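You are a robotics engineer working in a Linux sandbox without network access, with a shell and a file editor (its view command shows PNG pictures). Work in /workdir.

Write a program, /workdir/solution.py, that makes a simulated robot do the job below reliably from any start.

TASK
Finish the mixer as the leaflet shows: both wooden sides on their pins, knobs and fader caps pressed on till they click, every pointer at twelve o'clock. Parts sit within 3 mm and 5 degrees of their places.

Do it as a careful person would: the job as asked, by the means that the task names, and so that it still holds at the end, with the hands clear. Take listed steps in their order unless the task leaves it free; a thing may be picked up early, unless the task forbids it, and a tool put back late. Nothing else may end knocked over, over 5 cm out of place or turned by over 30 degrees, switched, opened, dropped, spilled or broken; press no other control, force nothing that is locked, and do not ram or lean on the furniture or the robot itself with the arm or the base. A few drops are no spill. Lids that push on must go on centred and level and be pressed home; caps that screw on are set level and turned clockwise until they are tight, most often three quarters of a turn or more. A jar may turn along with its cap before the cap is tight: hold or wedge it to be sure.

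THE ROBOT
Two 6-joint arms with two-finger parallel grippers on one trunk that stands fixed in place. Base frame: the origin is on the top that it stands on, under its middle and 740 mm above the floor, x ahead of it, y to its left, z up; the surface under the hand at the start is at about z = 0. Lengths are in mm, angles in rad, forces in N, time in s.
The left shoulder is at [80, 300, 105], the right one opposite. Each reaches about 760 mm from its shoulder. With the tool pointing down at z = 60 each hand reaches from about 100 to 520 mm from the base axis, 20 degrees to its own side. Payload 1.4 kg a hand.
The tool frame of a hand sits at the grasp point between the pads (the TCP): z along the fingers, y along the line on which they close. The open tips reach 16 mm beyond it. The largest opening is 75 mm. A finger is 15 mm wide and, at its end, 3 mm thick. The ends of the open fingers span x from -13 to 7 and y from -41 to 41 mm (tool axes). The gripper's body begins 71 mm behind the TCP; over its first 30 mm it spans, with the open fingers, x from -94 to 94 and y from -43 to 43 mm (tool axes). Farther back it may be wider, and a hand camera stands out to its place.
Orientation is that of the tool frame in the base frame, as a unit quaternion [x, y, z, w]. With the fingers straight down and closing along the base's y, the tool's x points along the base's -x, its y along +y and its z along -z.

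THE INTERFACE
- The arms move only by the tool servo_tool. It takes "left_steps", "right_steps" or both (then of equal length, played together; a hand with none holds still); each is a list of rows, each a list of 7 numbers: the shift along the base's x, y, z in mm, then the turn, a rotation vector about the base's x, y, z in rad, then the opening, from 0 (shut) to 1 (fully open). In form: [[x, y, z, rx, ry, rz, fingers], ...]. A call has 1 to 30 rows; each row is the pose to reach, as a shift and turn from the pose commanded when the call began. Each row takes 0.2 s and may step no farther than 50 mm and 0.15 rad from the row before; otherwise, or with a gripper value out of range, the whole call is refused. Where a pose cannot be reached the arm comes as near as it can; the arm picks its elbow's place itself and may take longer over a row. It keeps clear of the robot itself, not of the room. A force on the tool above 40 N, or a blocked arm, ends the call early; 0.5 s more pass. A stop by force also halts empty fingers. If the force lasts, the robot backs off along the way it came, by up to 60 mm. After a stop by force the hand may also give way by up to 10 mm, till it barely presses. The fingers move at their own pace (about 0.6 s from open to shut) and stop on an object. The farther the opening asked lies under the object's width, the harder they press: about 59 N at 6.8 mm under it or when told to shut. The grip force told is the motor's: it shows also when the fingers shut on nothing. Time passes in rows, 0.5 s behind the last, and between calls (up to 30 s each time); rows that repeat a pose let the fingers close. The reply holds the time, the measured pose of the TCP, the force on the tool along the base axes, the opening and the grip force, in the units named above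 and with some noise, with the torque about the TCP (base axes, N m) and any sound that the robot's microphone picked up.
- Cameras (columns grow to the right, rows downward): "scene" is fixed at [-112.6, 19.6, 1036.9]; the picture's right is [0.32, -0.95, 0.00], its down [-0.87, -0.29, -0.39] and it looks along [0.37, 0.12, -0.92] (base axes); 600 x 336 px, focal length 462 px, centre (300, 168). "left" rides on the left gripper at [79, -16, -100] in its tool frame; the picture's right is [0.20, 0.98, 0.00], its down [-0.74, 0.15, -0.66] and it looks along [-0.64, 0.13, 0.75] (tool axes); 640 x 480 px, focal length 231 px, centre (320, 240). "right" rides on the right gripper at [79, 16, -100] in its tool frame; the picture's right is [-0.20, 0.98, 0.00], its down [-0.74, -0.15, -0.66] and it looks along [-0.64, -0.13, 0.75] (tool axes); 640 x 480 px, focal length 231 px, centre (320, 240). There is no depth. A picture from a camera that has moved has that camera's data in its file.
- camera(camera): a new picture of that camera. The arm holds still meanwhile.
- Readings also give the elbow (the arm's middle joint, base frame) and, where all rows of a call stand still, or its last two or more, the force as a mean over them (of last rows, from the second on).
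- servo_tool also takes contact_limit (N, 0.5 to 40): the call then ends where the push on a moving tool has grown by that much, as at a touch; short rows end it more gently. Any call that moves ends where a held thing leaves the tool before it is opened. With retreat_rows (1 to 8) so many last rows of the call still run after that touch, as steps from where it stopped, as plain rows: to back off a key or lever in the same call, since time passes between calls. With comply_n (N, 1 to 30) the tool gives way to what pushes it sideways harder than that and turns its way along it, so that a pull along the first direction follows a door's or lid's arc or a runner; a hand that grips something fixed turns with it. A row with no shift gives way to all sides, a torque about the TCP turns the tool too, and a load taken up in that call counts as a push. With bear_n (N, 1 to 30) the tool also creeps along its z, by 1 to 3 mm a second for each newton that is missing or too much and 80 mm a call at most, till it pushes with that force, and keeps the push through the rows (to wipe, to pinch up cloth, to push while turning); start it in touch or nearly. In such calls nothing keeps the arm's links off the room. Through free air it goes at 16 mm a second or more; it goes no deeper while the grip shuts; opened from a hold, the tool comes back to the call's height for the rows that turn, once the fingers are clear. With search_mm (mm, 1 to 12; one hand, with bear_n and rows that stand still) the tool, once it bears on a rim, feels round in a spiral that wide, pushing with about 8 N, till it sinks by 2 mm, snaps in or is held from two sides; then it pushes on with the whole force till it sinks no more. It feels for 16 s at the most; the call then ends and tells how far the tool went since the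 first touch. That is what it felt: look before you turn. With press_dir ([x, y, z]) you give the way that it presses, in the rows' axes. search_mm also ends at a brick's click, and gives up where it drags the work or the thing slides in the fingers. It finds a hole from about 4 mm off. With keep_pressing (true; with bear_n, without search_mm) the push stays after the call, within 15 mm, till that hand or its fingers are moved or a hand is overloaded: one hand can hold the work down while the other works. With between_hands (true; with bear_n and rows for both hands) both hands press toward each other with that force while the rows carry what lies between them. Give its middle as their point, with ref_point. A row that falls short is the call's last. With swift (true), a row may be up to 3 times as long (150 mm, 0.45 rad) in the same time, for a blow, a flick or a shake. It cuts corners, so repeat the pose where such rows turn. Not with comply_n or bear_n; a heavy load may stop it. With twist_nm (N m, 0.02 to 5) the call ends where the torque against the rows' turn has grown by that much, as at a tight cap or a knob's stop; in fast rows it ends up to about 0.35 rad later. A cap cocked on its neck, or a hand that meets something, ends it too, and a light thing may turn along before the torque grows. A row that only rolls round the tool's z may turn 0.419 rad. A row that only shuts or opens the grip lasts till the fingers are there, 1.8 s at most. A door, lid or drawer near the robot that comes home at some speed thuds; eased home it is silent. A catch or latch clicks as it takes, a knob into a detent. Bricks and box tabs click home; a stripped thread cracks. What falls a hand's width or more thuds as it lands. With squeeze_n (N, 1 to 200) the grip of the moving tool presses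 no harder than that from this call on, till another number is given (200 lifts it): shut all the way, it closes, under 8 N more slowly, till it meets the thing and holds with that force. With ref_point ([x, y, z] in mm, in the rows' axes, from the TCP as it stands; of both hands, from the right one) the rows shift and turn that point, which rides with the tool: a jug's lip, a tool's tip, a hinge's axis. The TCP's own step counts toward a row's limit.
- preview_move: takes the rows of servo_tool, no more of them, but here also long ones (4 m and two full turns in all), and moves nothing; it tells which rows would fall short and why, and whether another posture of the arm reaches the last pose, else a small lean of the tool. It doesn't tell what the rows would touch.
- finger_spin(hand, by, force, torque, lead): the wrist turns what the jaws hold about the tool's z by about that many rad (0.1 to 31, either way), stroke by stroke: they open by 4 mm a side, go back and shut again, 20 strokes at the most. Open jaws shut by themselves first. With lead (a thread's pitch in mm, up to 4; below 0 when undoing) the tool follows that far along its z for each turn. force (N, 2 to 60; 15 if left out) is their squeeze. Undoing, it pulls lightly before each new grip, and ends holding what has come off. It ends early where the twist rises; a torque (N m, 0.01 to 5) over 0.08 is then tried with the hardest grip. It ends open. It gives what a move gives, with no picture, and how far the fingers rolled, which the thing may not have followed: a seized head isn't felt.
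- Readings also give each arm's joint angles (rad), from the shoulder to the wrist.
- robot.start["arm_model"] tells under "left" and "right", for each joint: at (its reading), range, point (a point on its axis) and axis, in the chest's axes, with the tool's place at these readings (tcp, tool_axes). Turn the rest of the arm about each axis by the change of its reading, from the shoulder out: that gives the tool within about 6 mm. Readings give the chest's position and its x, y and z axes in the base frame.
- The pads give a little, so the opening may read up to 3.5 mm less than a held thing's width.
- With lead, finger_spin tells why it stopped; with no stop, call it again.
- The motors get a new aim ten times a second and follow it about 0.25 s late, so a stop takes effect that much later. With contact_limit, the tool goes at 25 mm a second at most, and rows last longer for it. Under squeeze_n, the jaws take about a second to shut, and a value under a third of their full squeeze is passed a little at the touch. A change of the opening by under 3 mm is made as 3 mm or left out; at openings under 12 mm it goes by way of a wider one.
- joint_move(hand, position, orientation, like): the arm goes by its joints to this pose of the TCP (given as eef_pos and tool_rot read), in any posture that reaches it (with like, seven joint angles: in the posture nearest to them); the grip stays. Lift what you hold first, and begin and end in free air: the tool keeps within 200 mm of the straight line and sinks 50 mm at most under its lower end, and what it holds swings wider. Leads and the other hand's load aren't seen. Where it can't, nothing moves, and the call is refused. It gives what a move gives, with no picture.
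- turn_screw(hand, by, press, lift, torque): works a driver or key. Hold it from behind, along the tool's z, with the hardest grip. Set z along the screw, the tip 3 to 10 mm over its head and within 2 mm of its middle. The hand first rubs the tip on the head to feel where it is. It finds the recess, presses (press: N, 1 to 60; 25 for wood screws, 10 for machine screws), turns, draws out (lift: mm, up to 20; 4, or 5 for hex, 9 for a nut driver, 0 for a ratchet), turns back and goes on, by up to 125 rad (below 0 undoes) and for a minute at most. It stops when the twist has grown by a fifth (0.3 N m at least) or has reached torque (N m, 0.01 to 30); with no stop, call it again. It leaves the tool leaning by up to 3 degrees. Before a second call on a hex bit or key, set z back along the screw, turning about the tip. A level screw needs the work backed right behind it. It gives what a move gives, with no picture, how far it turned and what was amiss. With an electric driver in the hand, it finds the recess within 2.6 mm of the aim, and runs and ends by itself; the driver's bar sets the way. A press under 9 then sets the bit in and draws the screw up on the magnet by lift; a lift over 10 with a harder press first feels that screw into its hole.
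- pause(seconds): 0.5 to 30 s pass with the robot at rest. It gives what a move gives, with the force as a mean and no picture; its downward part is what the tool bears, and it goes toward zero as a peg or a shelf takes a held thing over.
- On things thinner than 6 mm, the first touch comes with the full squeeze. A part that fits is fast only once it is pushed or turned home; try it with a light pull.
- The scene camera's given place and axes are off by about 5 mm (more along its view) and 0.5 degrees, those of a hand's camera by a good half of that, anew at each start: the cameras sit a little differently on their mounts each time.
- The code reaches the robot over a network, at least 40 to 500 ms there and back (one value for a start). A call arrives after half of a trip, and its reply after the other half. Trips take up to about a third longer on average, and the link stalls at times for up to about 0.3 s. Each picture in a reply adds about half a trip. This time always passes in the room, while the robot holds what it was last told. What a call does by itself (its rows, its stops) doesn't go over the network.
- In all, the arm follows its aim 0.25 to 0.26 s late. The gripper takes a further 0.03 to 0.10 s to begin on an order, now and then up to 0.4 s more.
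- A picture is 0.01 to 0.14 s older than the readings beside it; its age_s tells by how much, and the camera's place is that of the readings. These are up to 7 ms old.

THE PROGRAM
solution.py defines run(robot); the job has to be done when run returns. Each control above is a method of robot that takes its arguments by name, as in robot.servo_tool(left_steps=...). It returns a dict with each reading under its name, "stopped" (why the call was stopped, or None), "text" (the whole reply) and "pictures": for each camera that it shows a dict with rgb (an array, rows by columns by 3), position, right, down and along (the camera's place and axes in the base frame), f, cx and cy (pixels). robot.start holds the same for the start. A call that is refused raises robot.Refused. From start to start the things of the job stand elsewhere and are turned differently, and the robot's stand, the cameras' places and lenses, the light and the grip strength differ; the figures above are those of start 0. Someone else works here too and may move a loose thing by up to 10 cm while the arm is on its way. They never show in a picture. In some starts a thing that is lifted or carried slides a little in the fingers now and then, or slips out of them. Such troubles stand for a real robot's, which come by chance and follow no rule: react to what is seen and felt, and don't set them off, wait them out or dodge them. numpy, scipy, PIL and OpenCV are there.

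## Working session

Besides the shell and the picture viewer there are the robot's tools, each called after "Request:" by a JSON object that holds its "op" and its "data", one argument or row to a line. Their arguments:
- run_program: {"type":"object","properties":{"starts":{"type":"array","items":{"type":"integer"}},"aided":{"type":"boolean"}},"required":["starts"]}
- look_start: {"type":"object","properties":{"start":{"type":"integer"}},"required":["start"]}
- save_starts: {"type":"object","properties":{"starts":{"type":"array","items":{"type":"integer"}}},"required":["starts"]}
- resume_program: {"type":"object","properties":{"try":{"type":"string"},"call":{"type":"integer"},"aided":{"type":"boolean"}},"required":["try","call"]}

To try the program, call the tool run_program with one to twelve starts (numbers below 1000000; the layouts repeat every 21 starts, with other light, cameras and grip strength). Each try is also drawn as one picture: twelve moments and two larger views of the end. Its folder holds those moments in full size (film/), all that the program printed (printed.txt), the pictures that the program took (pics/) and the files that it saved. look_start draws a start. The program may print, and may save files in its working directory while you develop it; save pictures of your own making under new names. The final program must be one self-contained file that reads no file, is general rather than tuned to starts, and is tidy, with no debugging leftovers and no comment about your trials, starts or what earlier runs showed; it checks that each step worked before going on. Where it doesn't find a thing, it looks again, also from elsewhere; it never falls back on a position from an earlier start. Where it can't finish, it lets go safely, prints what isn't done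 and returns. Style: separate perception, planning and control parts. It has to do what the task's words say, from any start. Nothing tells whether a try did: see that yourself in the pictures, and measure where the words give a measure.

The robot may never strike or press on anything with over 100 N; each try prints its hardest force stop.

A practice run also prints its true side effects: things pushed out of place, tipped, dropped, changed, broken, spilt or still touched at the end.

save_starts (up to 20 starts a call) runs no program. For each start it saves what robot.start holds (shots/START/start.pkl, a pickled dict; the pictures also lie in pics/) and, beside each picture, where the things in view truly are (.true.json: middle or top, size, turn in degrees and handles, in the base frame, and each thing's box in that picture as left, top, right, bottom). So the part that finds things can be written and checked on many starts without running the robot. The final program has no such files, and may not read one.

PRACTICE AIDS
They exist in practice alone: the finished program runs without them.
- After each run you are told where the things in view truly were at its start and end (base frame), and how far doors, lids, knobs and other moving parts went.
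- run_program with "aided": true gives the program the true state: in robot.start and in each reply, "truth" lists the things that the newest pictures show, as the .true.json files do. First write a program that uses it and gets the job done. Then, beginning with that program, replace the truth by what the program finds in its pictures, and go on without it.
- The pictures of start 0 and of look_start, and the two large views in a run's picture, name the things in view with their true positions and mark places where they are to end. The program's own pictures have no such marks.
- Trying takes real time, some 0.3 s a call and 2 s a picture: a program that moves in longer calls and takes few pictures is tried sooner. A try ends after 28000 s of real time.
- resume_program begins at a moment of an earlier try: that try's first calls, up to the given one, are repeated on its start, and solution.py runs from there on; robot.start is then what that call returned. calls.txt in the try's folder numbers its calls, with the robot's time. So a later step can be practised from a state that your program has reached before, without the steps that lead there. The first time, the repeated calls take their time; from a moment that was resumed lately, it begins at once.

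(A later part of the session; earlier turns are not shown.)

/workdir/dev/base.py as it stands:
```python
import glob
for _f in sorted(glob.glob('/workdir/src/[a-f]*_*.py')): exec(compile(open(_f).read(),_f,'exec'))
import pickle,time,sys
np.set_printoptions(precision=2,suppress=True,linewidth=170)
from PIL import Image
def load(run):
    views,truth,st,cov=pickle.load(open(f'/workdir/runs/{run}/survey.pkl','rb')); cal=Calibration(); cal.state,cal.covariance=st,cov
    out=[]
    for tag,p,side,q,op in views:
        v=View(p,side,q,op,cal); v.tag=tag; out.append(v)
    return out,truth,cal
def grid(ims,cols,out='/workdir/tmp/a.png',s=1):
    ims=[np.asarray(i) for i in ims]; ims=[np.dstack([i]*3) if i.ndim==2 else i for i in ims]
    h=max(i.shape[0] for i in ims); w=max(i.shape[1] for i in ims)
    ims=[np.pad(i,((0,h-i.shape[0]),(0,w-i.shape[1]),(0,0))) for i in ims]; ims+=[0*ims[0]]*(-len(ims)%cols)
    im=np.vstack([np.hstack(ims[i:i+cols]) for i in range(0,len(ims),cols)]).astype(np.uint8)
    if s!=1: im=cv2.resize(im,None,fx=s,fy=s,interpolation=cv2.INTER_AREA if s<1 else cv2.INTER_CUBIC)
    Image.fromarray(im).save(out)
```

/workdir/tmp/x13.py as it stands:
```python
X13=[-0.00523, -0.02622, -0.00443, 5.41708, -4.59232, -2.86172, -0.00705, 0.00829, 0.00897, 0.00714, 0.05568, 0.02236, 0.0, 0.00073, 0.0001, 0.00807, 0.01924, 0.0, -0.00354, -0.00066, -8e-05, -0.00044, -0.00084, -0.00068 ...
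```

```bash
cd /workdir && sed -n 420,530p src/d_percep.py; cat src/e_plan.py
```

```text
    rows, columns = rows[both], columns[both]
    rays = np.c_[columns, rows, np.ones(len(rows))] @ np.linalg.inv(lens).T @ axes.T
    rays *= (focal * norm(baseline) / disparity[rows, columns])[:, None]
    points, ranges, height = first.pose[:3, 3] + rays, norm(rays), first.pose[Z, 3]
    return points[(ranges > 0.76 * height) & (ranges < 2 * height) & (points[:, Z] > 14 + 0.03 * ranges)
                  & (points[:, Z] < height - 110)]


# ---- All that is known of the table -----------------------------------------

@dataclass(eq=False)
class Slot:
    """A part's place on the faceplate."""
    kind: Kind
    x: float
    y: float
    filled: bool = False


def solid_distance(points, pose, half, rounded=False):
    """Distance to a box or an upright cylinder that stands on the pose; negative inside."""
    local = abs((points - pose[:3, 3]) @ pose[:3, :3] - [0, 0, half[Z]])
    if rounded:
        local[..., X], local[..., Y] = np.hypot(local[..., X], local[..., Y]), 0
    beyond = local - half
    return norm(np.maximum(beyond, 0)) + np.minimum(beyond.max(-1), 0)


class Scene:
    """The loose parts, the mixer's slots, and a distance map of everything else on the table."""

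    CELL, CORNER, CELLS = 8.0, np.array([-160.0, -960.0, 0.0]), (125, 240, 50)

    def __init__(self, calibration):
        self.calibration = calibration
        self.slots = [Slot(kind, *place) for kind in STEPS for place in kind.places]
        self.parts = []
        self.tints = {}
        self.clutter = np.full(self.CELLS, 500.0)

    def open_slots(self, kind):
        return [slot for slot in self.slots if slot.kind is kind and not slot.filled]

    def candidates(self, kind):
        """The best supported parts of a kind, one for each open slot."""
        parts = sorted((part for part in self.parts if part.kind is kind), key=lambda part: -part.support)
        return parts[:len(self.open_slots(kind))]

    def loose(self):
        return [part for kind in STEPS for part in self.candidates(kind)]

    def fitted(self):
        face = self.calibration.face()
        return [(slot.kind, face @ shift(slot.x, slot.y, slot.kind.seat)) for slot in self.slots if slot.filled]

    def note_parts(self, view, target=None):
        """Update the loose parts from a view, which is aimed at the target if any. Returns those that it shows."""
        mixer = [apply(self.calibration.face(), lattice([-1, 1], [-1, 1], [-3, 14]) * [*FACE_HALF, 1])]
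        blind = view.hand_mask | view.mask(mixer + [apply(pose, kind.corners) for kind, pose in self.fitted()], 4)
        shown = []
        for sighting in find_parts(view, self.tints[view.side], filter(self.open_slots, STEPS), blind):
            known = next(filter(sighting.overlaps, self.parts), None)
            if known is None:
                self.parts.append(known := Part(sighting.kind, sighting.pose, 0.0, np.inf))
            if known is target or sighting.doubt < 1.1 * known.doubt:
                known.pose, known.doubt = sighting.pose, sighting.doubt
            known.support = min(known.support + min((350 / sighting.doubt) ** 2, 2), 4)
            shown.append(known)
        blind |= view.mask([apply(part.pose, part.kind.corners) for part in shown if part.kind is SIDE_PANEL]
                           + [apply(self.calibration.face(), lattice([-1, 1], [-1, 1], [-48, 0]) * [*PLATE_HALF, 1])], 6)
        for part in [part for part in self.parts if part not in shown]:
            pixels = view.project(apply(part.pose, part.kind.corners))
            if norm(part.pose[:3, 3] - view.pose[:3, 3]) < 300 and view.contains(pixels, 15).all():
                part.support -= 2 * (not blind[tuple(pixels.astype(int).T[::-1])].any())
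        self.parts = [part for part in self.parts if part.support > 0]
        return shown

    def map_clutter(self, points):
        """Build the distance map from surface points; all that lies under one counts as solid."""
        points = points[(self._mixer_distance(points) > 25) & (body_clearance(points[:, None] * [1, 1, 0]) > 58)]
        for part in self.loose():
            points = points[solid_distance(points, part.pose, part.kind.half) > 22]
        edges = [low + self.CELL * np.arange(count + 1) for low, count in zip(self.CORNER, self.CELLS)]
        counts = np.histogramdd(points, edges)[0]
        labels, count = ndimage.label(counts >= 2, np.ones((3, 3, 3)))
        surface = (np.bincount(labels.ravel()) >= 30)[labels] & (labels > 0)
        solid = np.logical_or.accumulate(surface[..., ::-1], 2)[..., ::-1]
        if solid.any():
            self.clutter = ndimage.distance_transform_edt(~solid) * self.CELL

    def _mixer_distance(self, points):
        return solid_distance(points, self.calibration.face() @ shift(z=-FACE_HEIGHT), np.r_[PLATE_HALF, 31])

    def clearance(self, points, ignore=None, fitting=False):
        """For each set of points, the gap to the nearest thing. A hand that fits a part may be on the mixer."""
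        cells = np.moveaxis((points - self.CORNER) / self.CELL - 0.5, -1, 0)
        gaps = ndimage.map_coordinates(self.clutter, cells, order=1, mode="nearest").min(-1) / 2 - 3
        if not fitting:
            gaps = np.minimum(gaps, self._mixer_distance(points).min(-1))
        low, high = points.min(-2), points.max(-2)
        for kind, pose in self.fitted() + [(part.kind, part.pose) for part in self.loose() if part is not ignore]:
            corners = apply(pose, kind.corners)
            near = (low < corners.max(0) + 30).all(-1) & (high > corners.min(0) - 30).all(-1)
            distances = solid_distance(points[near], pose, kind.half, kind.form == "knob")
            gaps[near] = np.minimum(gaps[near], distances.min(-1))
        return gaps


# =============================================================================
# Planning
# =============================================================================

LOOK_HEIGHT = 25.0          # of the hand over its grasp, for the last look at a part
LINE_UP_HEIGHT = 23.0       # of a held part over the faceplate, for the look that aims it
CARRY_HEIGHT = 105.0        # of a carried part over the table
RELAY_COST = 10.0


def ring_posture(swing, radius, z, pitch):
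    """Joint angles that put the hand straight out from its base."""
    return inverse(turn(Z, swing) @ shift(radius, 0, z - arm_base(1)[Z, 3]) @ tool_attitude(0, pitch))


def parked(side):
    return ring_posture(1.2 * side, 220, 230, rad(25))


def tucked(q):
    """The same swing and roll, with the hand drawn in and up."""
    return np.r_[ring_posture(q[0], 235, 190, rad(18))[:5], q[5]]


@dataclass
class Grasps:
    """Ways to hold a kind of part: the tool's pose in the part's frame, the opening to take it with, and costs."""
    poses: np.ndarray
    openings: np.ndarray
    carry_costs: np.ndarray
    fit_costs: np.ndarray


def grasps_of(kind):
    """Knobs and caps are held with the fingertips level with their undersides, sides by their top edge.

    A grasp that is askew or far off the middle will do to move a part, but not to fit it.
    """
    pitches, spares = rad([0, -12, 12, -24, 24, 34]), [18, 11]
    if kind is SIDE_PANEL:
        options, tips = lattice(rad([90, 270]), pitches, spares, [-15, 15, -45, 45, -75, 75]), kind.height - 10
    else:
        options, tips = lattice(rad(np.arange(0, 360, 15)), pitches, spares, [0]), 0
    heading, pitch, spare, offset = options.T
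    attitude = tool_attitude(0, pitch)
    lowest = apply(attitude, finger_corners(0, 1).reshape(-1, 3))[..., Z].min(-1)
    pads = apply(attitude, [[0, 0, 9]])[:, 0, X]
    widths = np.ptp(apply(turn(Z, -heading), kind.corners)[..., Y], axis=-1).round()
    askew = (abs(np.sin(2 * heading)) > 0.1) & (kind.form == "cap")
    carry_costs = (pitch / rad(24)) ** 2 + (offset / 50) ** 2 + (widths > widths.min() + 2) + 3 * askew + 2 * (spare < 18)
    fit_costs = np.where(askew | (abs(offset) > 20), np.inf, (np.maximum(pitch, 0) / rad(12)) ** 2 + 3 * (offset > 0))
    poses = turn(Z, heading) @ shift(offset - pads, 0, tips - lowest) @ attitude
    return Grasps(poses, widths + spare, carry_costs, fit_costs)


GRASPS = {kind: grasps_of(kind) for kind in STEPS}


@dataclass
class Move:
    """One arm takes a part by a grasp to a goal: a slot, or else a free place on the table."""
    side: int
    part: Part
    grasp: np.ndarray
    opening: float
    cost: float
    slot: Slot
    flip: float = 0.0           # the part's turn on the slot; symmetric parts go on either way round
    place: np.ndarray = None


def marks_in_view(eye, tools):
    """How many of the faceplate's marks the camera sees past the fingers, at tool poses in its frame."""
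    rays = apply(invert(tools), MARKS) - eye[:3, 3]
    directions = rays @ eye[:3, :3]
    framed = (abs(directions[..., :2]) < directions[..., 2:] * [1.3, 0.98]).all(-1)
    at_fingers = eye[:3, 3] + rays * (eye[X, 3] - FINGER_FRONT) / np.maximum(-rays[..., :1], 1e-3)
    hidden = (at_fingers[..., Z] < 30) & (abs(at_fingers[..., Y]) < 14 + 0.45 * abs(FINGERTIP - at_fingers[..., Z]))
    return (framed & ~hidden & (norm(rays) < 240)).sum(-1)


class Planner:
    """Chooses arms, grasps and paths. Costs grow as the hand nears a thing or a joint nears its limit."""

    def __init__(self, scene):
        self.scene, self.calibration = scene, scene.calibration
        self.sides = []
        self.setbacks = []      # (side, tool pose) where something went wrong

    # ---- Single poses and paths ----

    def clearance(self, side, q, opening, load=np.zeros((0, 3)), **options):
        """For each posture, the arm's gap to the nearest thing. The load is given as points in the tool frame."""
        points = np.concatenate([apply(forward(q), np.vstack([hand_points(opening, side), load])), wrist_points(q)], -2)
        points = apply(arm_base(side), points)
        true_points = apply(self.calibration.tool(side, q) @ invert(arm_base(side) @ forward(q)), points)
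        return np.minimum(self.scene.clearance(true_points, **options), body_clearance(points) / 2 + 5)

    def costs(self, side, tools, openings, lift, **options):
        """The cost of working at each tool pose and lifting straight up from it."""
        q = self.calibration.joints(side, tools)
        margins = np.minimum(joint_margin(q), joint_margin(self.calibration.joints(side, shift(z=lift) @ tools)))
        gaps = np.full(len(tools), -np.inf)
        for opening in np.unique(openings):
            chosen = (margins > 0.04) & (openings == opening)
            if chosen.any():
                gaps[chosen] = self.clearance(side, q[chosen], opening, **options)
        costs = (np.maximum(0.15 - margins, 0) / 0.06) ** 2 + (np.maximum(10 - gaps, 0) / 3) ** 2
        for setback in (tool for arm, tool in self.setbacks if arm == side):
            difference = to_twist(invert(setback) @ tools)
            near = norm(difference[:, 3:]) < 15
            costs += near * (4 * (norm(difference[:, :3]) < 0.35) + 30 * (norm(difference[:, :3]) < 0.1))
        return np.where(gaps > 0, costs, np.inf)

    def above(self, side, tool, rise, opening):
        """Joint angles that far over a tool pose, leaning and shifted as little as reach and room allow."""
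        out = tool[:2, 3] - arm_base(side)[:2, 3]
        radial = turn(Z, np.arctan2(out[Y], out[X]))
        lean, outward = lattice(rad(np.arange(-12, 41, 4)), [0, 20, 45, -15, -30, -50, -80, -120]).T
        moves = radial @ shift(outward, 0, rise) @ turn(Y, -lean) @ invert(radial)
        q = self.calibration.joints(side, shift(*tool[:3, 3]) @ moves @ shift(*-tool[:3, 3]) @ tool)
        q = np.clip(q[np.isfinite(q).all(-1)], JOINT_LOW + 0.05, JOINT_HIGH - 0.05)
        errors = to_twist(invert(shift(z=rise) @ tool) @ self.calibration.tool(side, q))
        too_low = np.maximum(tool[Z, 3] + rise - self.calibration.tool(side, q)[:, Z, 3], 0)
        return q[np.argmin(10 * norm(errors[:, :3]) + norm(errors[:, 3:]) / 10 + too_low / 2
                           + np.maximum(12 - self.clearance(side, q, opening), 0))]

    def route(self, side, start, goal, opening, load=np.zeros((0, 3))):
        """Joint waypoints to the goal: straight if that is clear, else by way of tucked postures."""
        routes = []
        for vias in ([], [tucked(goal)], [tucked(start)], [tucked(start), tucked(goal)]):
            stops = [start, *vias, goal]
            q = np.vstack([np.linspace(a, b, 16) for a, b in zip(stops, stops[1:])])
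            lowest = apply(self.calibration.tool(side, q), np.vstack([hand_points(opening, side), load]))[..., Z].min(-1)
            gaps = np.minimum(self.clearance(side, q, opening, load), lowest - 20)
            routes.append((min(gaps.min(), 22, gaps[0] - 3, gaps[-1] - 3) - len(vias), stops[1:]))
        return max(routes, key=lambda route: route[0])[1]

    def calibration_postures(self, side, count=7):
        """Postures that differ as much as possible and show the faceplate from near by."""
        middle = self.calibration.face()[:3, 3]
        out = middle - arm_base(side)[:3, 3]
        options = lattice(rad([-80, -40, 0, 40, 80]), rad([0, 15, 30, 50]), [180, 230], [-50, 0, 50], [-50, 0, 50])
        tools = tool_attitude(np.arctan2(out[Y], out[X]) + options[:, 0], options[:, 1])
        cameras = tools @ camera_mount(side)
        sight = cameras[:, :3, :3] @ [0, -0.485, 0.875]
        tools[:, :3, 3] = middle + options[:, [3, 4, 2]] * [1, 1, 0] - options[:, 2:3] * sight - cameras[:, :3, 3]
        q = self.calibration.joints(side, tools)
        hands = apply(tools, hand_points(0, side))
        usable = (joint_margin(q) > 0.1) & (hands[..., X].max(-1) < middle[X] + 100) & (hands[..., Z].min(-1) > 100)
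        usable[usable] = self.clearance(side, q[usable], 0) > 15 if usable.any() else False
        options, q = options[usable], q[usable]
        if len(q) < count:
            return []
        chosen = [np.argmin(abs(options) @ [100, 100, 1, 0.7, 0.7])]
        while len(chosen) < count:
            chosen.append(np.argmax(norm((q[:, None] - q[chosen]) * [2, 1, 1, 1, 1, 0.5]).min(1)))
        return [q[chosen[0]], *sorted(q[chosen[1:]], key=lambda posture: posture[5])]

    # ---- Whole moves ----

    def pick_costs(self, side, part, poses=None, chosen=slice(None)):
        """The cost of each grasp on a part where it stands, or at each of other poses."""
        grasps = GRASPS[part.kind]
        tools = (part.pose if poses is None else poses[:, None]) @ grasps.poses[chosen]
        openings = np.broadcast_to(grasps.openings[chosen], tools.shape[:-2])
        costs = self.costs(side, tools.reshape(-1, 4, 4), openings.ravel(), LOOK_HEIGHT, ignore=part)
        return costs.reshape(openings.shape) + grasps.carry_costs[chosen]

    def fit_costs(self, side, slot):
        """The cost of fitting a part with each grasp, and the flip that goes with it."""
        kind, grasps = slot.kind, GRASPS[slot.kind]
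        flips, costs = np.arange(0, 6, kind.period), []
        for flip in flips:
            tools = shift(slot.x, slot.y, kind.seat) @ turn(Z, flip) @ grasps.poses
            lift = LINE_UP_HEIGHT - kind.seat
            marks = marks_in_view(self.calibration.eye(side), shift(z=lift) @ tools)
            costs.append(self.costs(side, self.calibration.face() @ tools, np.minimum(grasps.openings, grasps.openings.min() + 10), lift, fitting=True)
                         + grasps.fit_costs + (np.maximum(70 - marks, 0) / 20) ** 2)
        return np.min(costs, 0), flips[np.argmin(costs, 0)]

    def free_place(self, part, putting, taking=None):
        """A clear place near the mixer to stand a part on, with its cost.

        Putting and taking each give a side and a cost for each grasp; the grasp to put it with is returned too.
        """
        kind, face = part.kind, self.calibration.face()
        spots = lattice(np.arange(100, 460, 20), np.arange(-700, 700, 20), [0])
        spots = spots[self.scene.clearance(spots[:, None], ignore=part) > 38]
        for side, _ in filter(None, (putting, taking)):
            spots = spots[norm(spots - arm_base(side)[:3, 3]) < 490]
        spots = spots[np.argsort(norm(spots - face[:3, 3]))[:75:3]]
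        poses = (shift(*spots.T)[:, None] @ turn(Z, rad(np.arange(0, 360, 30)))).reshape(-1, 4, 4)
        body = lattice([-1, 1], np.linspace(-1, 1, 11), [0.3, 2]) * kind.half
        poses = poses[self.scene.clearance(apply(poses, body), ignore=part) > 22]
        if not len(poses):
            return np.inf, None, None
        total, grasps = norm(poses[:, :3, 3] - face[:3, 3]) / 100, []
        for side, costs in filter(None, (putting, taking)):
            chosen = np.argsort(costs)[:3]
            table = self.pick_costs(side, part, poses, chosen) + costs[chosen]
            total = total + table.min(1)
            grasps.append(chosen[table.argmin(1)])
        return total.min(), poses[total.argmin()], grasps[0][total.argmin()]

    def next_move(self, parts, slots, busy_side):
        """The move to make first, in the cheapest way of bringing these parts to these slots; or None."""
        grasps = GRASPS[slots[0].kind]
        picks = np.array([[self.pick_costs(side, part) for side in self.sides] for part in parts])
        fits, flips = np.moveaxis([[self.fit_costs(side, slot) for side in self.sides] for slot in slots], 2, 0)
        picks += 0.5 * (np.array(self.sides) != busy_side)[:, None]
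        direct = picks[:, None] + fits
        relayed = picks.min((1, 2))[:, None] + fits.min((1, 2)) + RELAY_COST
        best = np.minimum(direct.min((2, 3)), relayed)
        for i, j in sorted(zip(*linear_sum_assignment(np.minimum(best, 1e3))), key=lambda pair: best[pair]):
            moves = []
            arm, grasp = np.unravel_index(direct[i, j].argmin(), picks[i].shape)
            moves.append(Move(self.sides[arm], parts[i], grasps.poses[grasp], grasps.openings[grasp],
                              direct[i, j, arm, grasp], slots[j], flips[j, arm, grasp]))
            if relayed[i, j] < moves[0].cost:
                giver, taker = picks[i].min(1).argmin(), fits[j].min(1).argmin()
                cost, place, grasp = self.free_place(parts[i], (self.sides[giver], picks[i, giver]),
                                                     (self.sides[taker], fits[j, taker]))
                if place is not None:
                    moves.append(Move(self.sides[giver], parts[i], grasps.poses[grasp], grasps.openings[grasp],
                                      cost + RELAY_COST, slots[j], place=place))
            move = min(moves, key=lambda move: move.cost)
            if move.cost < np.inf:
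                return move
        return None
```

```bash
cd /workdir && ls dev tmp runs | head -150; cat tmp/p1.py tmp/p3.py
```

```text
dev:
ba.py
ba2.py
base.py
cal1.py
cal2.py
calib.py
cam.py
e2.py
e3.py
e4.py
explore_lib.py
face.py
fit.py
kin0.py
meas.py
mont.py
ov.py
poses6.py
s1.py
s2.py
s3.py
t_cal.py
xlib.py

runs:
003_start5
004_start0
005_start13
006_start13
007_start0
007_start13
008_start13
009_start13
010_start0
010_start13
011_start0
011_start13
011_start7
012_start13
013_start0
013_start1
013_start16
013_start2
013_start3
013_start4
013_start6
013_start9
014_start0
015_start0
015_start1
016_start0
016_start1

tmp:
a.png
b.png
b1.py
b2.py
ba.pkl
ba2.pkl
c1.py
c9.py
cal_005_start13.pkl
d1.py
d2.py
f1.py
k1.py
k2.py
l1.py
l2.py
l3.py
l4.py
l5.py
lay.py
layouts.pkl
lev.pkl
m0.png
m1.png
m1.py
m2.py
montage.py
o1.py
o1.txt
o2.py
o2.txt
p1.py
p2.py
p3.py
p4.py
p6.pkl
prev.pkl
q1.py
q2.py
q3.py
q4.py
s0.png
scenes.pkl
st1.py
tab.py
tab2.py
tri.py
v1.py
v2.py
x13.py
z1.py
exec(open('/workdir/dev/base.py').read())
L=pickle.load(open('tmp/layouts.pkl','rb')); tops=[]; out={}
for s in (0,1,2,9,3,4,6,16):
    V,T,cal=load(f'013_start{s}'); sc=Scene(cal); t0=time.time()
    sides=[sd for sd in (1,-1) if sum(v.side==sd and v.tag=='cal' for v in V)>2]; V=[v for v in V if v.side in sides]
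    for sd in sides: sc.tints[sd]=table_tint([v for v in V if v.side==sd and v.tag=='low'])
    for v in V: sc.note_parts(v)
    t1=time.time(); C=[]
    for sd in sides:
        for tag,top in (('high',400),('low',140)):
            W=[v for v in V if v.side==sd and v.tag==tag]
            P=np.vstack([stereo_points(a,b) for a,b in zip(W,W[1:])]); C.append(P)
    sc.map_clutter(np.vstack(C)); print(s,sides,round(t1-t0,1),round(time.time()-t1,1))
    lo=sc.loose(); print("   least",min(round(float(p.support),1) for p in lo),len(lo),"best extra",max((round(float(p.support),1),p.kind.colour) for p in sc.parts if p not in lo))
    h=(sc.clutter==0).sum(2)*8; im=cv2.applyColorMap(np.clip(h*255/280,0,255).astype(np.uint8).T[::-1],cv2.COLORMAP_TURBO)[...,::-1]; im=cv2.resize(im,None,fx=3,fy=3,interpolation=cv2.INTER_NEAREST)
    px=lambda p:(((np.array(p)[...,:2]-sc.CORNER[:2])/8*3)*[1,-1]+[0,720]).astype(np.int32)
    cv2.polylines(im,[px(apply(cal.face(),rectangle(*PLATE_HALF,0)))],True,(255,255,255))
    for p in lo: cv2.polylines(im,[px(apply(p.pose,rectangle(*p.kind.half[:2],0)))],True,(255,255,0))
    for t in L[s]: cv2.circle(im,tuple(map(int,px(t['centre']))),1,(255,255,255),-1)
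    tops.append(im); out[s]=(sc.clutter.astype(np.float32),[(STEPS.index(p.kind),p.pose) for p in lo],cal.state,sides)
grid([t[100:640] for t in tops],4); pickle.dump(out,open('tmp/scenes.pkl','wb'))
exec(open('/workdir/dev/base.py').read())
L=pickle.load(open('tmp/layouts.pkl','rb')); SC=pickle.load(open('tmp/scenes.pkl','rb'))
def scene(s):
    cal=Calibration(); sc=Scene(cal); m=L[s][0]; cal.set_mixer(shift(*m['centre'])@turn(Z,rad(m['yaw'])))
    for t in L[s]:
        for k in STEPS:
            if t['name'].split()[0]==k.colour and t['name'].split()[-1] in ('knob','cap','panel'): sc.parts.append(Part(k,shift(*t['centre'][:2])@turn(Z,rad(t['yaw'])),4,200))
    g=lattice(np.arange(0,200,3),np.arange(-210,210,3)); P=np.c_[g[:,0]+505,g[:,1]+m['centre'][1]-15,25+g[:,0]*1.25]
    for p in sc.parts: P=P[solid_distance(P*[1,1,0],p.pose,p.kind.half)>25]
    sc.map_clutter(P)
    for sl,y in zip(sc.slots[-5:],[-30,-55,-40,-62,-36]): sl.y=y
    return cal,sc
if __name__=='__main__':
  for s in map(int,sys.argv[1:]):
    cal,sc=scene(s); pl=Planner(sc); pl.sides=[sd for sd in (1,-1) if len(pl.calibration_postures(sd))]; t0=time.time(); out=[]; side=1; q=parked(1); vias=0; worst=99
    for k in STEPS:
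        for n in range(12):
            if not sc.candidates(k): break
            mv=pl.next_move(sc.candidates(k),sc.open_slots(k),side)
            if mv is None: out.append(f'FAIL({k.name} {[p.pose[:2,3].round().tolist() for p in sc.candidates(k)]})'); break
            if mv.side!=side: q=parked(mv.side)
            side=mv.side; pitch=round(np.degrees(np.arcsin(-mv.grasp[Z,X])))
            out.append(f"{k.colour[0]}{'L' if side>0 else 'R'}{'*' if mv.place is not None else ''}{mv.cost:.0f}"+(f'/{pitch}' if pitch else ''))
            a=pl.above(side,mv.part.pose@mv.grasp,CARRY_HEIGHT,mv.opening)
            goal=mv.place if mv.place is not None else cal.face()@shift(mv.slot.x,mv.slot.y,k.seat)@turn(Z,mv.flip)
            b=pl.above(side,goal@mv.grasp,CARRY_HEIGHT-goal[Z,3],20); assert min(joint_margin(a),joint_margin(b))>0.02
            load=apply(invert(mv.grasp),lattice([-1,1],np.linspace(-1,1,5),[0])*k.half)
            r1=pl.route(side,q,a,mv.opening); sc.parts.remove(mv.part); r2=pl.route(side,a,b,16,load); vias+=len(r1)+len(r2)-2
            for st,r,ld in ((q,r1,load[:0]),(a,r2,load)):
                Q=np.vstack([np.linspace(x,y,20) for x,y in zip([st]+r,r)]); g=pl.clearance(side,Q,20,ld); worst=min(worst,g.min()); g.min()<5 and print("  tight",k.name,len(r),len(ld),g[::3].round(),st,r[-1])
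            q=b
            if mv.place is None: mv.slot.filled=True
            else: mv.part.pose=mv.place; sc.parts.append(mv.part)
    print(s,pl.sides,f"{time.time()-t0:.0f}s vias {vias} gap {worst:.0f}:"," ".join(o for o in out if "*" in o or "FAIL" in o or float(o[2:].split("/")[0])>4),flush=True)
```

View /workdir/start0/pics/000_scene.png

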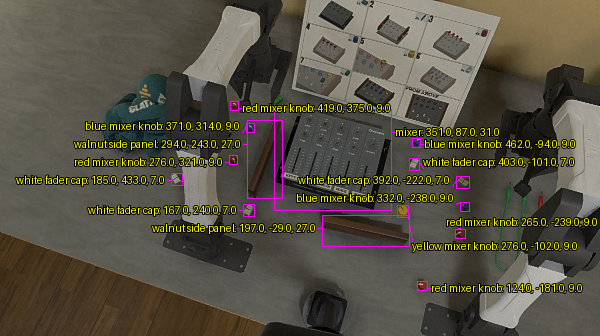

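```bash
cd /workdir && ls -lt dev | head -12; cat dev/s2.py; echo ------; cat dev/e4.py; echo -----; cat dev/xlib.py | head -120
```

```text
total 96
-rw-r--r-- 1 agent agent 1247 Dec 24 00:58 s3.py
-rw-r--r-- 1 agent agent 1042 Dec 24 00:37 base.py
-rw-r--r-- 1 agent agent 1281 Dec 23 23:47 s2.py
-rw-r--r-- 1 agent agent 2657 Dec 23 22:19 s1.py
-rw-r--r-- 1 agent agent 5218 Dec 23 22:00 xlib.py
-rw-r--r-- 1 agent agent 1758 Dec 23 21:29 e4.py
-rw-r--r-- 1 agent agent 2113 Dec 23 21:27 calib.py
-rw-r--r-- 1 agent agent 1315 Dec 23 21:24 fit.py
-rw-r--r-- 1 agent agent 3310 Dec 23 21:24 face.py
-rw-r--r-- 1 agent agent 1069 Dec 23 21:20 ov.py
-rw-r--r-- 1 agent agent  608 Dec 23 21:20 poses6.py

import pickle,time
np.set_printoptions(precision=2,suppress=True,linewidth=150)
def run(robot):
    cal=Calibration(); arms=[Arm(robot,n,cal) for n in SIDES]
    ring_q=lambda sw,r,z,p: inverse(turn(Z,sw)@shift(r,0,z-105)@tool_attitude(0,p))
    park=lambda a: ring_q(a.side*1.2,220,230,rad(25))
    for a in arms: a.move([ring_q(a.q[0],290,300,rad(30)),park(a)],grip=0)
    a=arms[0]; a.move(ring_q(0,260,150,0),grip=40)
    def prev(q):
        P=forward(q); row=np.r_[P[:3,3]-a.aim[:3,3],Rotation.from_matrix(P[:3,:3]@a.aim[:3,:3].T).as_rotvec(),40/75]
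        try: r=robot.preview_move(left_steps=[row.tolist()])
        except robot.Refused as e: return {'text':'REF '+str(e)}
        return r
    out=[]; rng=np.random.default_rng(int(abs(robot.start['left_eef_pos'][0]*10)))
    while len(out)<500:
        mode=rng.random()
        if mode<.6: sw=rng.uniform(-1.9,1.9); r=rng.uniform(70,240)
        else: sw=rng.uniform(-1.9,-1.0); r=rng.uniform(150,520)
        z=rng.choice([19,19,62,rng.uniform(19,200)])
        q=inverse(turn(Z,sw)@shift(r,0,z-105)@tool_attitude(rng.uniform(-2.6,2.6),rad(rng.choice([0,0,rng.uniform(-25,35)]))))
        if joint_margin(q)<.03: continue
        out.append((q,prev(q)['text']))
    pickle.dump((out,arms[1].q),open('prev.pkl','wb'))
------
def run(robot):
    x=X(robot); h='left'; rng=np.random.default_rng(1)
    def Q(): return ik(h,x.pose(h)[0],fk(h,x.q(h))[1])
    def qs(L,**kw): return x.poses(h,[fk(h,q) for q in L],quiet=True,**kw)
    try:
        x.joint(h,np.array([300,250,110.]),tool(20,0)); q0=ik(h,*x.cmd[h])
        for k in range(4): qs([q0]); print('still',((Q()-q0)*1000).round(1))
        d=np.array([6,13,-11,8,9,8])*.001
        for name,amps,rep in (('d1',np.linspace(2,.6,12),1),('d2',np.linspace(1.7,.6,10),2),('d3',np.linspace(1.5,.7,8),3),('d4',np.linspace(1.7,.1,14),2)):
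            for k in range(4):
                qt=q0+rng.normal(size=6)*.006; t=x.last['clock']
                qs([qt]+[qt+(-1)**i*a*d for i,a in enumerate(amps) for _ in range(rep)]+[qt])
                print(name,((Q()-qt)*1000).round(1),(x.pose(h)[0]-fk(h,qt)[0]).round(2),round(x.last['clock']-t,1))
        d=abs(d)
        for k in range(6):
            qt=q0+rng.normal(size=6)*.01
            for it in range(3):
                e=qt-Q(); s=np.sign(e)*(abs(e)>.0007)
                qs([qt+s*d*.5,qt+s*d*.8,qt+s*d,qt+s*d]); print('db',it,((Q()-qt)*1000).round(1),(x.pose(h)[0]-fk(h,qt)[0]).round(2))
        for k in range(4):
            qt=q0+rng.normal(size=6)*.01; pt=fk(h,qt)[0]; x.line(h,*fk(h,qt),quiet=True)
            for it in range(5):
                e=pt-x.pose(h)[0]; x.rel(h,e,quiet=True); print('int',it,(x.pose(h)[0]-pt).round(2))
        p,R=fk(h,q0)
        for dx in (20,-20,-19):
            r=x.call('joint_move',hand=h,position=list(p+[dx,0,0]),orientation=list(Rot.from_matrix(R).as_quat())); print(r['clock'],x.pose(h)[0]-p-[dx,0,0])
        print(r['text'][:200])
        r=x.call('preview_move',left_steps=[[900,0,0,0,0,0,1]]); print(r)
    finally: x.save()
-----
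for f in ('explore_lib','face','calib','fit'): exec(open(f'/workdir/dev/{f}.py').read())
exec(open('/workdir/tmp/x13.py').read())
def knobV(r=8.5): return np.vstack([ring(r+.1,0),ring(r-.8,17.2),ring(r-1.6,18)])
CAPV=np.vstack([slab(7,12,0),slab(6.5,11.5,13.4),slab(5.9,10.9,14)])
PANV=np.vstack([slab(8,95,0),slab(8,95,52.5),slab(6.5,93.5,54)])
def fit_pose(V,M,c,img,sd,its=(4,4,3,2,2,1.5),keep=None):
    # sd: prior in part frame (rx,ry,rz,x,y,z)
    x=np.zeros(6); sd=np.array(sd,float)
    for reach in its:
        Mx=M@se3(x); P,n=outline(V,Mx,c); uv=proj(c,app(Mx,P))
        k=(uv>5).all(1)&(uv<[635,475]).all(1)
        if keep is not None: k&=keep(uv,P)
        P,n,uv=P[k],n[k],uv[k]; o,g=edges(img,uv,n,reach)
        J=np.stack([((proj(c,app(M@se3(x+1e-4*e),P))-uv)*n).sum(1)/1e-4 for e in np.eye(6)],1)
        w0=np.clip(g/15,0,1)**2; dx=np.zeros(6)
        for i in range(4):
            w=w0/(1+((o-J@dx)/(reach/(1+i)/1.5))**2)/.6**2
            dx=np.linalg.solve(J.T@(J*w[:,None])+np.diag(sd**-2.),J.T@(w*o)-x/sd**2)
        x+=dx
    return M@se3(x),x,np.median(abs(o))
class Y(X):
    def setup(s):
        s.cal=Cal([281,-14,rad(-84)]); s.cal.x=np.array(X13); s.cal.P*=.02
    def Q(s,h): return ik(h,s.pose(h)[0],fk(h,s.q(h))[1])
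    def lag(s,h): return ik(h,*s.cmd[h])-s.Q(h)
    def W(s,h): return s.cal.tool(h,s.Q(h),s.lag(h))
    def cmdpose(s,h,W):
        q=s.cal.solve(h,W)
        if not ok(q,0): print('UNREACH',h,W[:3,3],q)
        return fk(h,q)
    def go(s,h,W,j=False,**kw): return (s.joint if j else s.line)(h,*s.cmdpose(h,W),**kw)
    def fine(s,h,W,n=5,tol=.4):
        for i in range(n):
            A=s.W(h); e=W[:3,3]-A[:3,3]; r=Rot.from_matrix(W[:3,:3]@A[:3,:3].T)
            if np.linalg.norm(e[:2])<tol and abs(e[2])<1 and r.magnitude()<.012: break
            s.line(h,s.cmd[h][0]+e,Rot.from_rotvec(r.as_rotvec()*.6).as_matrix()@s.cmd[h][1],quiet=True)
        print(' fine',i,e,r.as_rotvec()*1000)
    def look(s,h):
        c=s.pic(h); M=inv(s.W(h)@s.cal.eye(h))@s.cal.face()
        B=blobs(c['rgb']); xy=(B-[c['cx'],c['cy']])/c['f']
        M,sc,k=icp(M,xy,cKDTree(xy),c['f'],(3,3,2.5,2,1.5,1,.5,.5))
        r=s.cal.update(h,s.Q(h),s.lag(h),M) if sc>15 else 0
        print(' look',round(sc),k.sum(),r*np.array([1,1,1,1e3,1e3,1e3])); return c,M
    def pick(s,h,V,P,grip,wl=.35,op=.5):
        # P: part pose in the world; grip: tool pose in part frame
        up=lambda z:T(np.eye(3),[0,0,z]); G=P@grip
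        s.go(h,up(125-G[2,3])@G,True,g=op,quiet=True); s.go(h,up(20)@G,quiet=True)
        c=s.pic(h); C=s.W(h)@s.cal.eye(h); M,x,r=fit_pose(V,inv(C)@P,c,feat(c['rgb'],wl),[1e-4,1e-4,.02,3,3,1e-2]); P=C@M; print(' table',x,r)
        G=P@grip; s.go(h,G,step=10,quiet=True); s.fine(h,G)
        s.rel(h,[0,0,0],g=0,hold=2); M0=inv(s.W(h)@s.cal.eye(h))@P
        s.go(h,up(125-G[2,3])@G,quiet=True)
        c=s.pic(h); M,x,r=fit_pose(V,M0,c,feat(c['rgb'],wl),[.003,.003,.02,2,2,1e-2]); print(' held',x,r,'in tool',(s.cal.eye(h)@M)[:3,3])
        return M
    def rep(s,h,M,S):
        E=inv(S)@s.W(h)@s.cal.eye(h)@M; r=s.last
        extra={k:v for k,v in r.items() if not k.startswith(('left_','right_','chest','left j','right j')) and k not in('text','truth','pictures','clock') and v}
        print('  part',E[:3,3].round(1),np.degrees(Rot.from_matrix(E[:3,:3]).as_rotvec()).round(1),'lagz',round(s.pose(h)[0][2]-s.cmd[h][0][2],1),'F',r[h+'_wrist_force'],r[h+'_opening'],r['clock'],extra or '')
        return E
    def over(s,h,M,S,z,off=(0,0),j=True):
        G=lambda z:S@T(np.eye(3),[*off,z])@inv(s.cal.eye(h)@M)
        if j: s.go(h,G(z+25),True,quiet=True)
        s.go(h,G(z),step=12,quiet=True); s.look(h); s.fine(h,G(z)); s.rep(h,M,S)
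def at(x,y,z,yaw=0): return T(Rz(rad(yaw)),[x,y,z])
DB=np.array([7,13,-11,8,9,8])*.001
def shake(s,h,dps,amps,g=None):
    p,R=s.cmd[h]; L=[fk(h,ik(h,p+np.array(dp),R)+(-1)**i*a*DB) for i,(dp,a) in enumerate(zip(dps,amps))]
    return s.poses(h,L+[(p+np.array(dps[-1]),R)],quiet=True,g=g)
Y.shake=shake
def settle(s,h,dp=(0,0,0)): return s.shake(h,[dp]*12,np.linspace(3,.5,12))
Y.settle=settle
Y.lag=lambda s,h: np.zeros(6)
def over(s,h,M,S,z,j=True):
    G=lambda z:S@T(np.eye(3),[0,0,z])@inv(s.cal.eye(h)@M)
    if j: s.go(h,G(z+25),True,quiet=True)
    s.go(h,G(z),step=12,quiet=True,hold=0); s.settle(h); c,F=s.look(h); s.rep(h,M,S)
    E=inv(inv(s.cal.face())@S)@inv(F)@M; print('  seen',E[:3,3].round(1),np.degrees(Rot.from_matrix(E[:3,:3]).as_rotvec()).round(1)); return E
Y.over=over
def pick(s,h,V,P,grip,wl=.35,op=.5):
    up=lambda z:T(np.eye(3),[0,0,z]); G=P@grip
    s.go(h,up(130-G[2,3])@G,True,g=op,quiet=True); s.go(h,up(22)@G,quiet=True,hold=0); s.settle(h)
    c=s.pic(h); C=s.W(h)@s.cal.eye(h); M,x,r=fit_pose(V,inv(C)@P,c,feat(c['rgb'],wl),[1e-4,1e-4,.02,3,3,1e-2]); P=C@M; print(' table',x,r)
    G=P@grip; s.go(h,G,step=10,quiet=True,hold=0); s.settle(h); M0=inv(s.W(h)@s.cal.eye(h))@P; print(' before',(s.cal.eye(h)@M0)[:3,3])
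    s.rel(h,[0,0,0],g=0,hold=2); M0=inv(s.W(h)@s.cal.eye(h))@P
    s.go(h,up(130-G[2,3])@G,quiet=True)
    c=s.pic(h); M,x,r=fit_pose(V,M0,c,feat(c['rgb'],wl),[.003,.003,.02,2,2,1e-2]); print(' held',x,r,'in tool',(s.cal.eye(h)@M)[:3,3])
    return M
Y.pick=pick
```

```bash
cd /workdir && cat runs/012_start13/printed.txt | head -120; ls runs/012_start13 runs/012_start13/pics | head -80
```

```text
l at [340.5 117.8 123.2] lag [ 1.726 -0.178 -3.223] dq [ -0.  18. -10.   5.   7.   2.] F [2.4, -0.8, -0.2] op 75.0  1.8 
 look 130 144 [-0.045 -0.446  0.041 -0.84  -3.352  0.147]
 table [-0.     0.     0.005  0.438 -0.979 -0.   ] 0.30284737050533295
 before [-15.503  -0.439  60.367]
l at [308.5 146.3  63. ] lag [-0.365  0.227 -1.451] dq [ 0.  5.  1. -1. -2. -3.] F [0.4, -0.1, 0.1] op 15.3  16.9 
 held [-0.001 -0.004  0.001 -0.147  0.53   0.   ] 0.1777195930480957 in tool [-16.231  -0.1    60.459]
 look 146 161 [ 0.004  0.473  0.046 -2.542  2.273  0.582]
  part [-1.6  0.2  4.7] [-0.2  0.4  0.2] lagz -2.3 F [0.4, -0.9, -0.3] 15.3 23.8 
  seen [-1.5  0.2  4.7] [-0.1  0.5  0.2]
off (0, 0)
 look 144 159 [-0.344 -0.237 -0.135 -1.27   0.96  -1.781]
  part [-1.3 -0.1  3.2] [-0.2  0.3 -0. ] lagz -2.8 F [-0.9, 0.2, -0.9] 15.3 27.9 
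  seen [-1.5  0.2  3.3] [-0.2  0.3  0. ]
  part [ 2.5 -0.1 -1.4] [ 0.9 -1.4 -0.6] lagz 18.7 F [0.2, 0.1, 12.1] 15.1 34.7 
off (-1, 1.5)
 look 144 159 [0.365 0.529 0.266 1.695 1.732 1.65 ]
  part [-0.6  0.6  3.1] [-0.3  0.4  0. ] lagz -2.8 F [1.8, -3.3, -0.3] 15.1 40.7 
  seen [-0.2  0.3  2.9] [-0.3  0.3 -0. ]
  part [ -0.8   3.1 -19.7] [0.2 0.  0.1] lagz 0.2 F [-1.7, -0.1, -0.1] 15.1 47.3 
off (-0.5, 0)
 look 146 159 [-0.121 -0.328  0.182 -0.264  0.869 -1.895]
  part [-0.6 -0.6  3.5] [-0.3  0.2 -0.2] lagz -2.4 F [0.2, -0.6, -0.5] 15.1 53.2 
  seen [-0.9 -0.4  3.3] [-0.2  0.2 -0.1]
  part [  0.2   1.1 -19.3] [ 0.  -0.1 -0.2] lagz 1.0 F [0.5, -0.8, -0.3] 15.1 60.0 
  part [  0.3   1.  -21.2] [ 0.  -0.1 -0.2] lagz 2.1 F [0.1, -0.3, 0.3] 15.1 61.0 
  part [  0.6   0.9 -23.8] [ 0.1 -0.1 -0.2] lagz 2.5 F [0.2, -0.1, -0.3] 15.1 62.0 
  part [  0.1   0.9 -26.4] [ 0.1  0.  -0.1] lagz 2.9 F [-0.2, 0.2, -0.6] 15.1 63.0 
  part [  0.2   0.6 -29.5] [ 0.1 -0.1 -0.1] lagz 2.8 F [-0.1, 0.1, 0.8] 15.1 64.0 
  part [ -0.    1.4 -31.9] [ 0.2 -0.2 -0.1] lagz 3.4 F [0.4, 0.1, 0.6] 15.1 64.9 
  part [ -0.   1. -36.] [ 0.1 -0.1 -0.1] lagz 2.3 F [0.0, 0.4, 0.9] 15.1 65.9 
  part [  0.3   1.1 -38.2] [ 0.3 -0.2 -0.1] lagz 3.1 F [-0.9, 1.6, -0.2] 15.1 66.9 
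  part [  0.4   1.2 -41.2] [ 0.2 -0.1 -0.1] lagz 3.1 F [0.1, -0.4, 1.0] 15.1 67.9 
  part [  0.6   1.4 -41.4] [ 0.3 -0.2 -0.1] lagz 5.9 F [0.7, 0.9, 3.6] 15.1 68.8 
  part [  0.3   1.1 -42.9] [ 0.3 -0.2 -0.1] lagz 7.4 F [1.5, -1.2, 5.6] 15.1 69.8 
  part [  0.4   1.1 -43. ] [ 0.3 -0.2 -0.1] lagz 10.3 F [1.6, -1.0, 8.2] 15.1 70.8 
  part [  0.4   0.8 -43.2] [ 0.1 -0.2 -0.1] lagz 13.1 F [2.1, -0.3, 10.4] 15.1 71.8 
  part [  0.4   1.2 -43.3] [ 0.3 -0.4 -0.1] lagz 15.9 F [0.2, 0.3, 10.7] 15.1 72.7 
  part [  0.4   1.  -43.2] [ 0.4 -0.5 -0.1] lagz 19.0 F [1.4, -1.2, 13.4] 15.1 73.7 
  part [  0.4   1.1 -43.5] [ 0.4 -0.6 -0.1] lagz 21.8 F [2.3, -1.6, 16.4] 15.1 74.7 
  part [  0.6   0.9 -43.5] [ 0.4 -0.7 -0.2] lagz 24.7 F [2.6, -1.6, 17.5] 15.1 75.7 
l at [250.2  94.6  70.4] lag [0.1 0.5 1.3] dq [ 1. -3. -2.  5. -1.  1.] F [-1.6, 0.6, -0.3] op 15.1  76.8 
  part [  0.1   0.9 -42.3] [ 0.3 -0.7 -0.1] lagz 1.3 F [-1.6, 0.6, -0.3] 15.1 76.8 
l at [250.2  94.6  70.4] lag [0.1 0.5 1.3] dq [ 1. -3. -2.  3.  0.  1.] F [-1.1, 0.2, -0.7] op 30.3  78.2 
l at [250.5  94.3 104.3] lag [ 0.4  0.2 -4.8] dq [ 1. 14.  5. -6. -1. -1.] F [-1.4, -0.2, -2.0] op 30.3  79.5 
 look 135 149 [-0.251 -0.302 -0.184  1.22  -1.99  -2.029]
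 table [-0.     0.     0.004 -0.016  0.298 -0.   ] 0.3418121337890625
 before [-1.508  0.282 18.567]
l at [396.7 209.5  18. ] lag [-1.296  0.524 -0.234] dq [ 1. -3.  5.  1.  0. -2.] F [-0.3, 0.5, 0.3] op 13.3  95.6 
 held [ 0.     0.    -0.002 -0.369 -0.87  -0.   ] 0.32938969135284424 in tool [-2.131  0.362 18.774]
 look 106 119 [-0.524 -0.444 -0.346  1.51  -2.089 -2.367]
  part [ 1.4  0.5 17.1] [ 0.1 -0.2 -0.3] lagz -1.0 F [-0.2, 1.3, -1.4] 13.3 103.8 
  seen [ 1.7  0.2 17.4] [ 0.2 -0.1 -0.2]
off (0, 0)
 look 103 118 [-0.173 -0.119 -0.088 -0.499 -1.631  1.541]
  part [-0.1  0.  15.8] [ 0.1  0.1 -0.1] lagz -1.2 F [-0.1, -0.3, -0.1] 13.3 108.0 
  seen [-0.  -0.1 15.9] [ 0.2  0.1 -0.1]
  part [-0.  -0.5  8.4] [-0.1  0.1 -0.1] lagz 0.3 F [1.2, -1.5, 1.1] 13.3 111.1 
off (1, 0)
 look 104 119 [-0.038 -0.231 -0.035  2.472  0.767  1.884]
  part [ 0.  -0.6 16. ] [ 0.1 -0.1  0.1] lagz -1.1 F [0.8, -0.7, 0.0] 13.3 115.1 
  seen [ 0.2 -0.7 16. ] [ 0. -0. -0.]
  part [ 0.5 -0.3  8. ] [-0.1  0.2  0.1] lagz -0.0 F [1.1, -1.2, 0.1] 13.3 118.2 
off (-1, 0)
 look 104 119 [ 0.428  0.207 -0.233  0.696 -0.987 -0.552]
  part [ 0.9 -0.8 15.6] [ 0.2 -0.2 -0.2] lagz -1.5 F [-0.4, 0.2, 0.6] 13.3 123.6 
  seen [ 0.8 -0.4 15.8] [ 0.3 -0.2 -0.2]
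  part [-2.6 -0.3  9.9] [-0.1  0.2 -0.1] lagz 1.7 F [2.5, -2.4, 2.3] 13.3 126.8 
off (0, 1.5)
 look 107 121 [-0.279 -0.211  0.01   2.952  0.285 -1.757]
  part [ 1.7  0.4 15.5] [ 0.1 -0.5 -0.3] lagz -1.5 F [0.0, 0.9, -0.2] 13.3 132.2 
  seen [ 1.8  0.1 15.5] [ 0.1 -0.3 -0.2]
  part [-2.1  0.9 10.1] [ 0.   0.3 -0. ] lagz 1.7 F [0.8, -1.3, 1.3] 13.3 135.4 
off (0, -1.5)
 look 106 121 [-0.385 -0.319 -0.234 -1.377 -0.706 -1.019]
  part [ 0.5 -1.2 16.7] [0.  0.1 0. ] lagz -0.3 F [-0.4, 0.7, 0.6] 13.3 140.7 
  seen [ 0.8 -1.6 16.9] [0.  0.  0.1]
  part [-0.3 -0.6  6.7] [-0.1 -0.  -0.2] lagz -0.5 F [2.3, -2.4, -0.3] 13.3 144.1 
off (2, 0)
 look 104 120 [ 0.285  0.123 -0.088  0.916 -0.342  1.201]
  part [ 2.2  0.  16.6] [ 0.2 -0.2 -0.2] lagz -0.5 F [-2.0, 2.6, -1.3] 13.3 149.5 
  seen [ 2.1  0.3 16.6] [ 0.2 -0.1 -0.3]
  part [ 0.7 -0.6  7.2] [ 0.1 -0.2 -0. ] lagz -0.3 F [-0.7, 1.1, -0.8] 13.3 152.8 
off (0, 3)
 look 101 116 [ 0.56   0.067 -0.066  0.593  0.299  1.868]
  part [-0.6  0.1 16.7] [ 0.2 -0.1 -0.1] lagz -0.3 F [-0.1, 1.1, -0.1] 13.3 158.2 
  seen [-0.6  0.6 16.8] [ 0.1 -0.1 -0.2]
  part [1.  1.8 9.9] [-0.2  0.3 -0.1] lagz 2.7 F [1.1, -1.4, 2.4] 13.3 161.6 
off (0, 0)
 look 102 116 [ 0.487  0.19  -0.     1.456  0.348  0.952]
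  part [-0.  -0.8 16. ] [ 0.2 -0.  -0.2] lagz -1.0 F [-0.7, 0.5, 0.2] 13.3 166.9 
  seen [-0.2 -0.3 16. ] [ 0.2  0.1 -0.2]
  part [ 0.5 -0.7  7.8] [-0.1  0.2 -0. ] lagz -0.2 F [-0.9, 1.9, -1.8] 13.3 170.3 
  part [-0.1 -0.2  7.5] [-0.1  0.4 -0.1] lagz 2.6 F [0.7, -0.7, 0.1] 13.3 171.3 
  part [-0.5 -0.6  5.7] [-0.2  0.5 -0.1] lagz 3.8 F [1.1, 0.3, 0.4] 13.3 172.3 
  part [-0.3 -0.9  2.7] [-0.2  0.5 -0.1] lagz 3.8 F [-1.3, 0.1, 1.2] 13.3 173.2 
  part [-0.4 -0.7  2.1] [-0.2  0.4 -0.1] lagz 6.2 F [1.0, -1.1, 3.1] 13.3 174.2 
  part [-0.4 -0.6  2. ] [-0.2  0.4 -0.1] lagz 9.1 F [2.1, -1.4, 6.1] 13.3 175.2 
  part [-0.7 -0.5  1.8] [-0.3  0.7 -0.2] lagz 11.9 F [1.6, -0.6, 7.2] 13.3 176.2 
  part [-0.2 -0.6  0.6] [-0.2  0.5 -0.1] lagz 13.7 F [1.7, -1.9, 8.2] 13.3 177.2 {'heard': 'snap'}
l at [215.   18.4  74.1] lag [0.  0.1 0.7] dq [-0. -3.  0.  1.  0.  0.] F [1.8, -0.1, 0.4] op 13.3  178.3 
  part [-0.2 -0.6  1.3] [-0.3  0.6 -0.2] lagz 0.7 F [1.8, -0.1, 0.4] 13.3 178.3 
l at [215.1  18.4  74. ] lag [0.1 0.1 0.6] dq [-0. -3.  0.  1.  0.  0.] F [0.2, 0.2, 0.3] op 30.3  179.7 
l at [214.3  20.  107.1] lag [-0.7  1.7 -6.3] dq [ 2.  9. 15. -9.  0. -2.] F [0.0, 0.0, -1.9] op 30.3  181.0 
 look 117 137 [ 0.434  0.407 -0.139  2.262  1.208  0.099]
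 table [-0.    -0.     0.001  1.078  0.027  0.   ] 0.19796361029148102
 before [-0.609  0.826 18.255]
l at [401.2 290.3  17. ] lag [-1.2    0.306 -0.447] dq [ 1.  2.  2.  3. -0. -5.] F [-1.8, 0.0, 0.0] op 16.0  197.8 
 held [-0.    -0.     0.     0.718 -0.468  0.   ] 0.4089571237564087 in tool [-0.136  0.466 18.569]
 look 85 89 [-0.279  0.12   0.087 -2.236  0.438  0.551]
  part [-1.6 -0.7 17.3] [-0.3  0.2  0. ] lagz -0.6 F [-1.9, 1.4, -1.6] 16.0 206.9 
  seen [-1.5 -0.5 17.3] [-0.2  0.3 -0. ]
off (0, 0)
 look 85 89 [-0.211 -0.349  0.072 -0.228 -0.657 -0.192]
  part [-0.3 -0.  18.5] [-0.3  0.2  0. ] lagz -0.5 F [0.7, -0.5, 0.4] 16.0 211.0 
  seen [-0.5  0.3 18.5] [-0.3  0.2  0. ]
  part [-0.5  1.3 10.9] [-0.1 -0.2  0.2] lagz 1.4 F [1.4, -1.6, 1.2] 16.0 214.4 
off (1, 0)
 look 86 91 [ 0.469  0.889  0.079 -1.006 -1.621  0.286]
  part [-0.7 -0.3 19.5] [-0.1  0.1  0.1] lagz 0.5 F [0.7, -0.5, -0.5] 16.0 218.4 
  seen [-0.1 -0.9 19.4] [-0.2  0.1  0.1]
runs/012_start13:
calls.txt
film
film.png
log.pkl
pics
printed.txt
solution.py

runs/012_start13/pics:
000_left.json
000_left.png
000_right.json
000_right.png
000_scene.json
000_scene.png
003_left.json
003_left.png
009_left.json
009_left.png
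015_left.json
015_left.png
020_left.json
020_left.png
023_left.json
023_left.png
030_left.json
030_left.png
037_left.json
037_left.png
058_left.json
058_left.png
065_left.json
065_left.png
070_left.json
070_left.png
076_left.json
076_left.png
081_left.json
081_left.png
085_left.json
085_left.png
090_left.json
090_left.png
096_left.json
096_left.png
102_left.json
102_left.png
108_left.json
108_left.png
114_left.json
114_left.png
120_left.json
120_left.png
126_left.json
126_left.png
136_left.json
136_left.png
141_left.json
141_left.png
146_left.json
146_left.png
152_left.json
152_left.png
156_left.json
156_left.png
160_left.json
160_left.png
164_left.json
164_left.png
170_left.json
170_left.png
176_left.json
176_left.png
181_left.json
181_left.png
187_left.json
187_left.png
192_left.json
192_left.png
```

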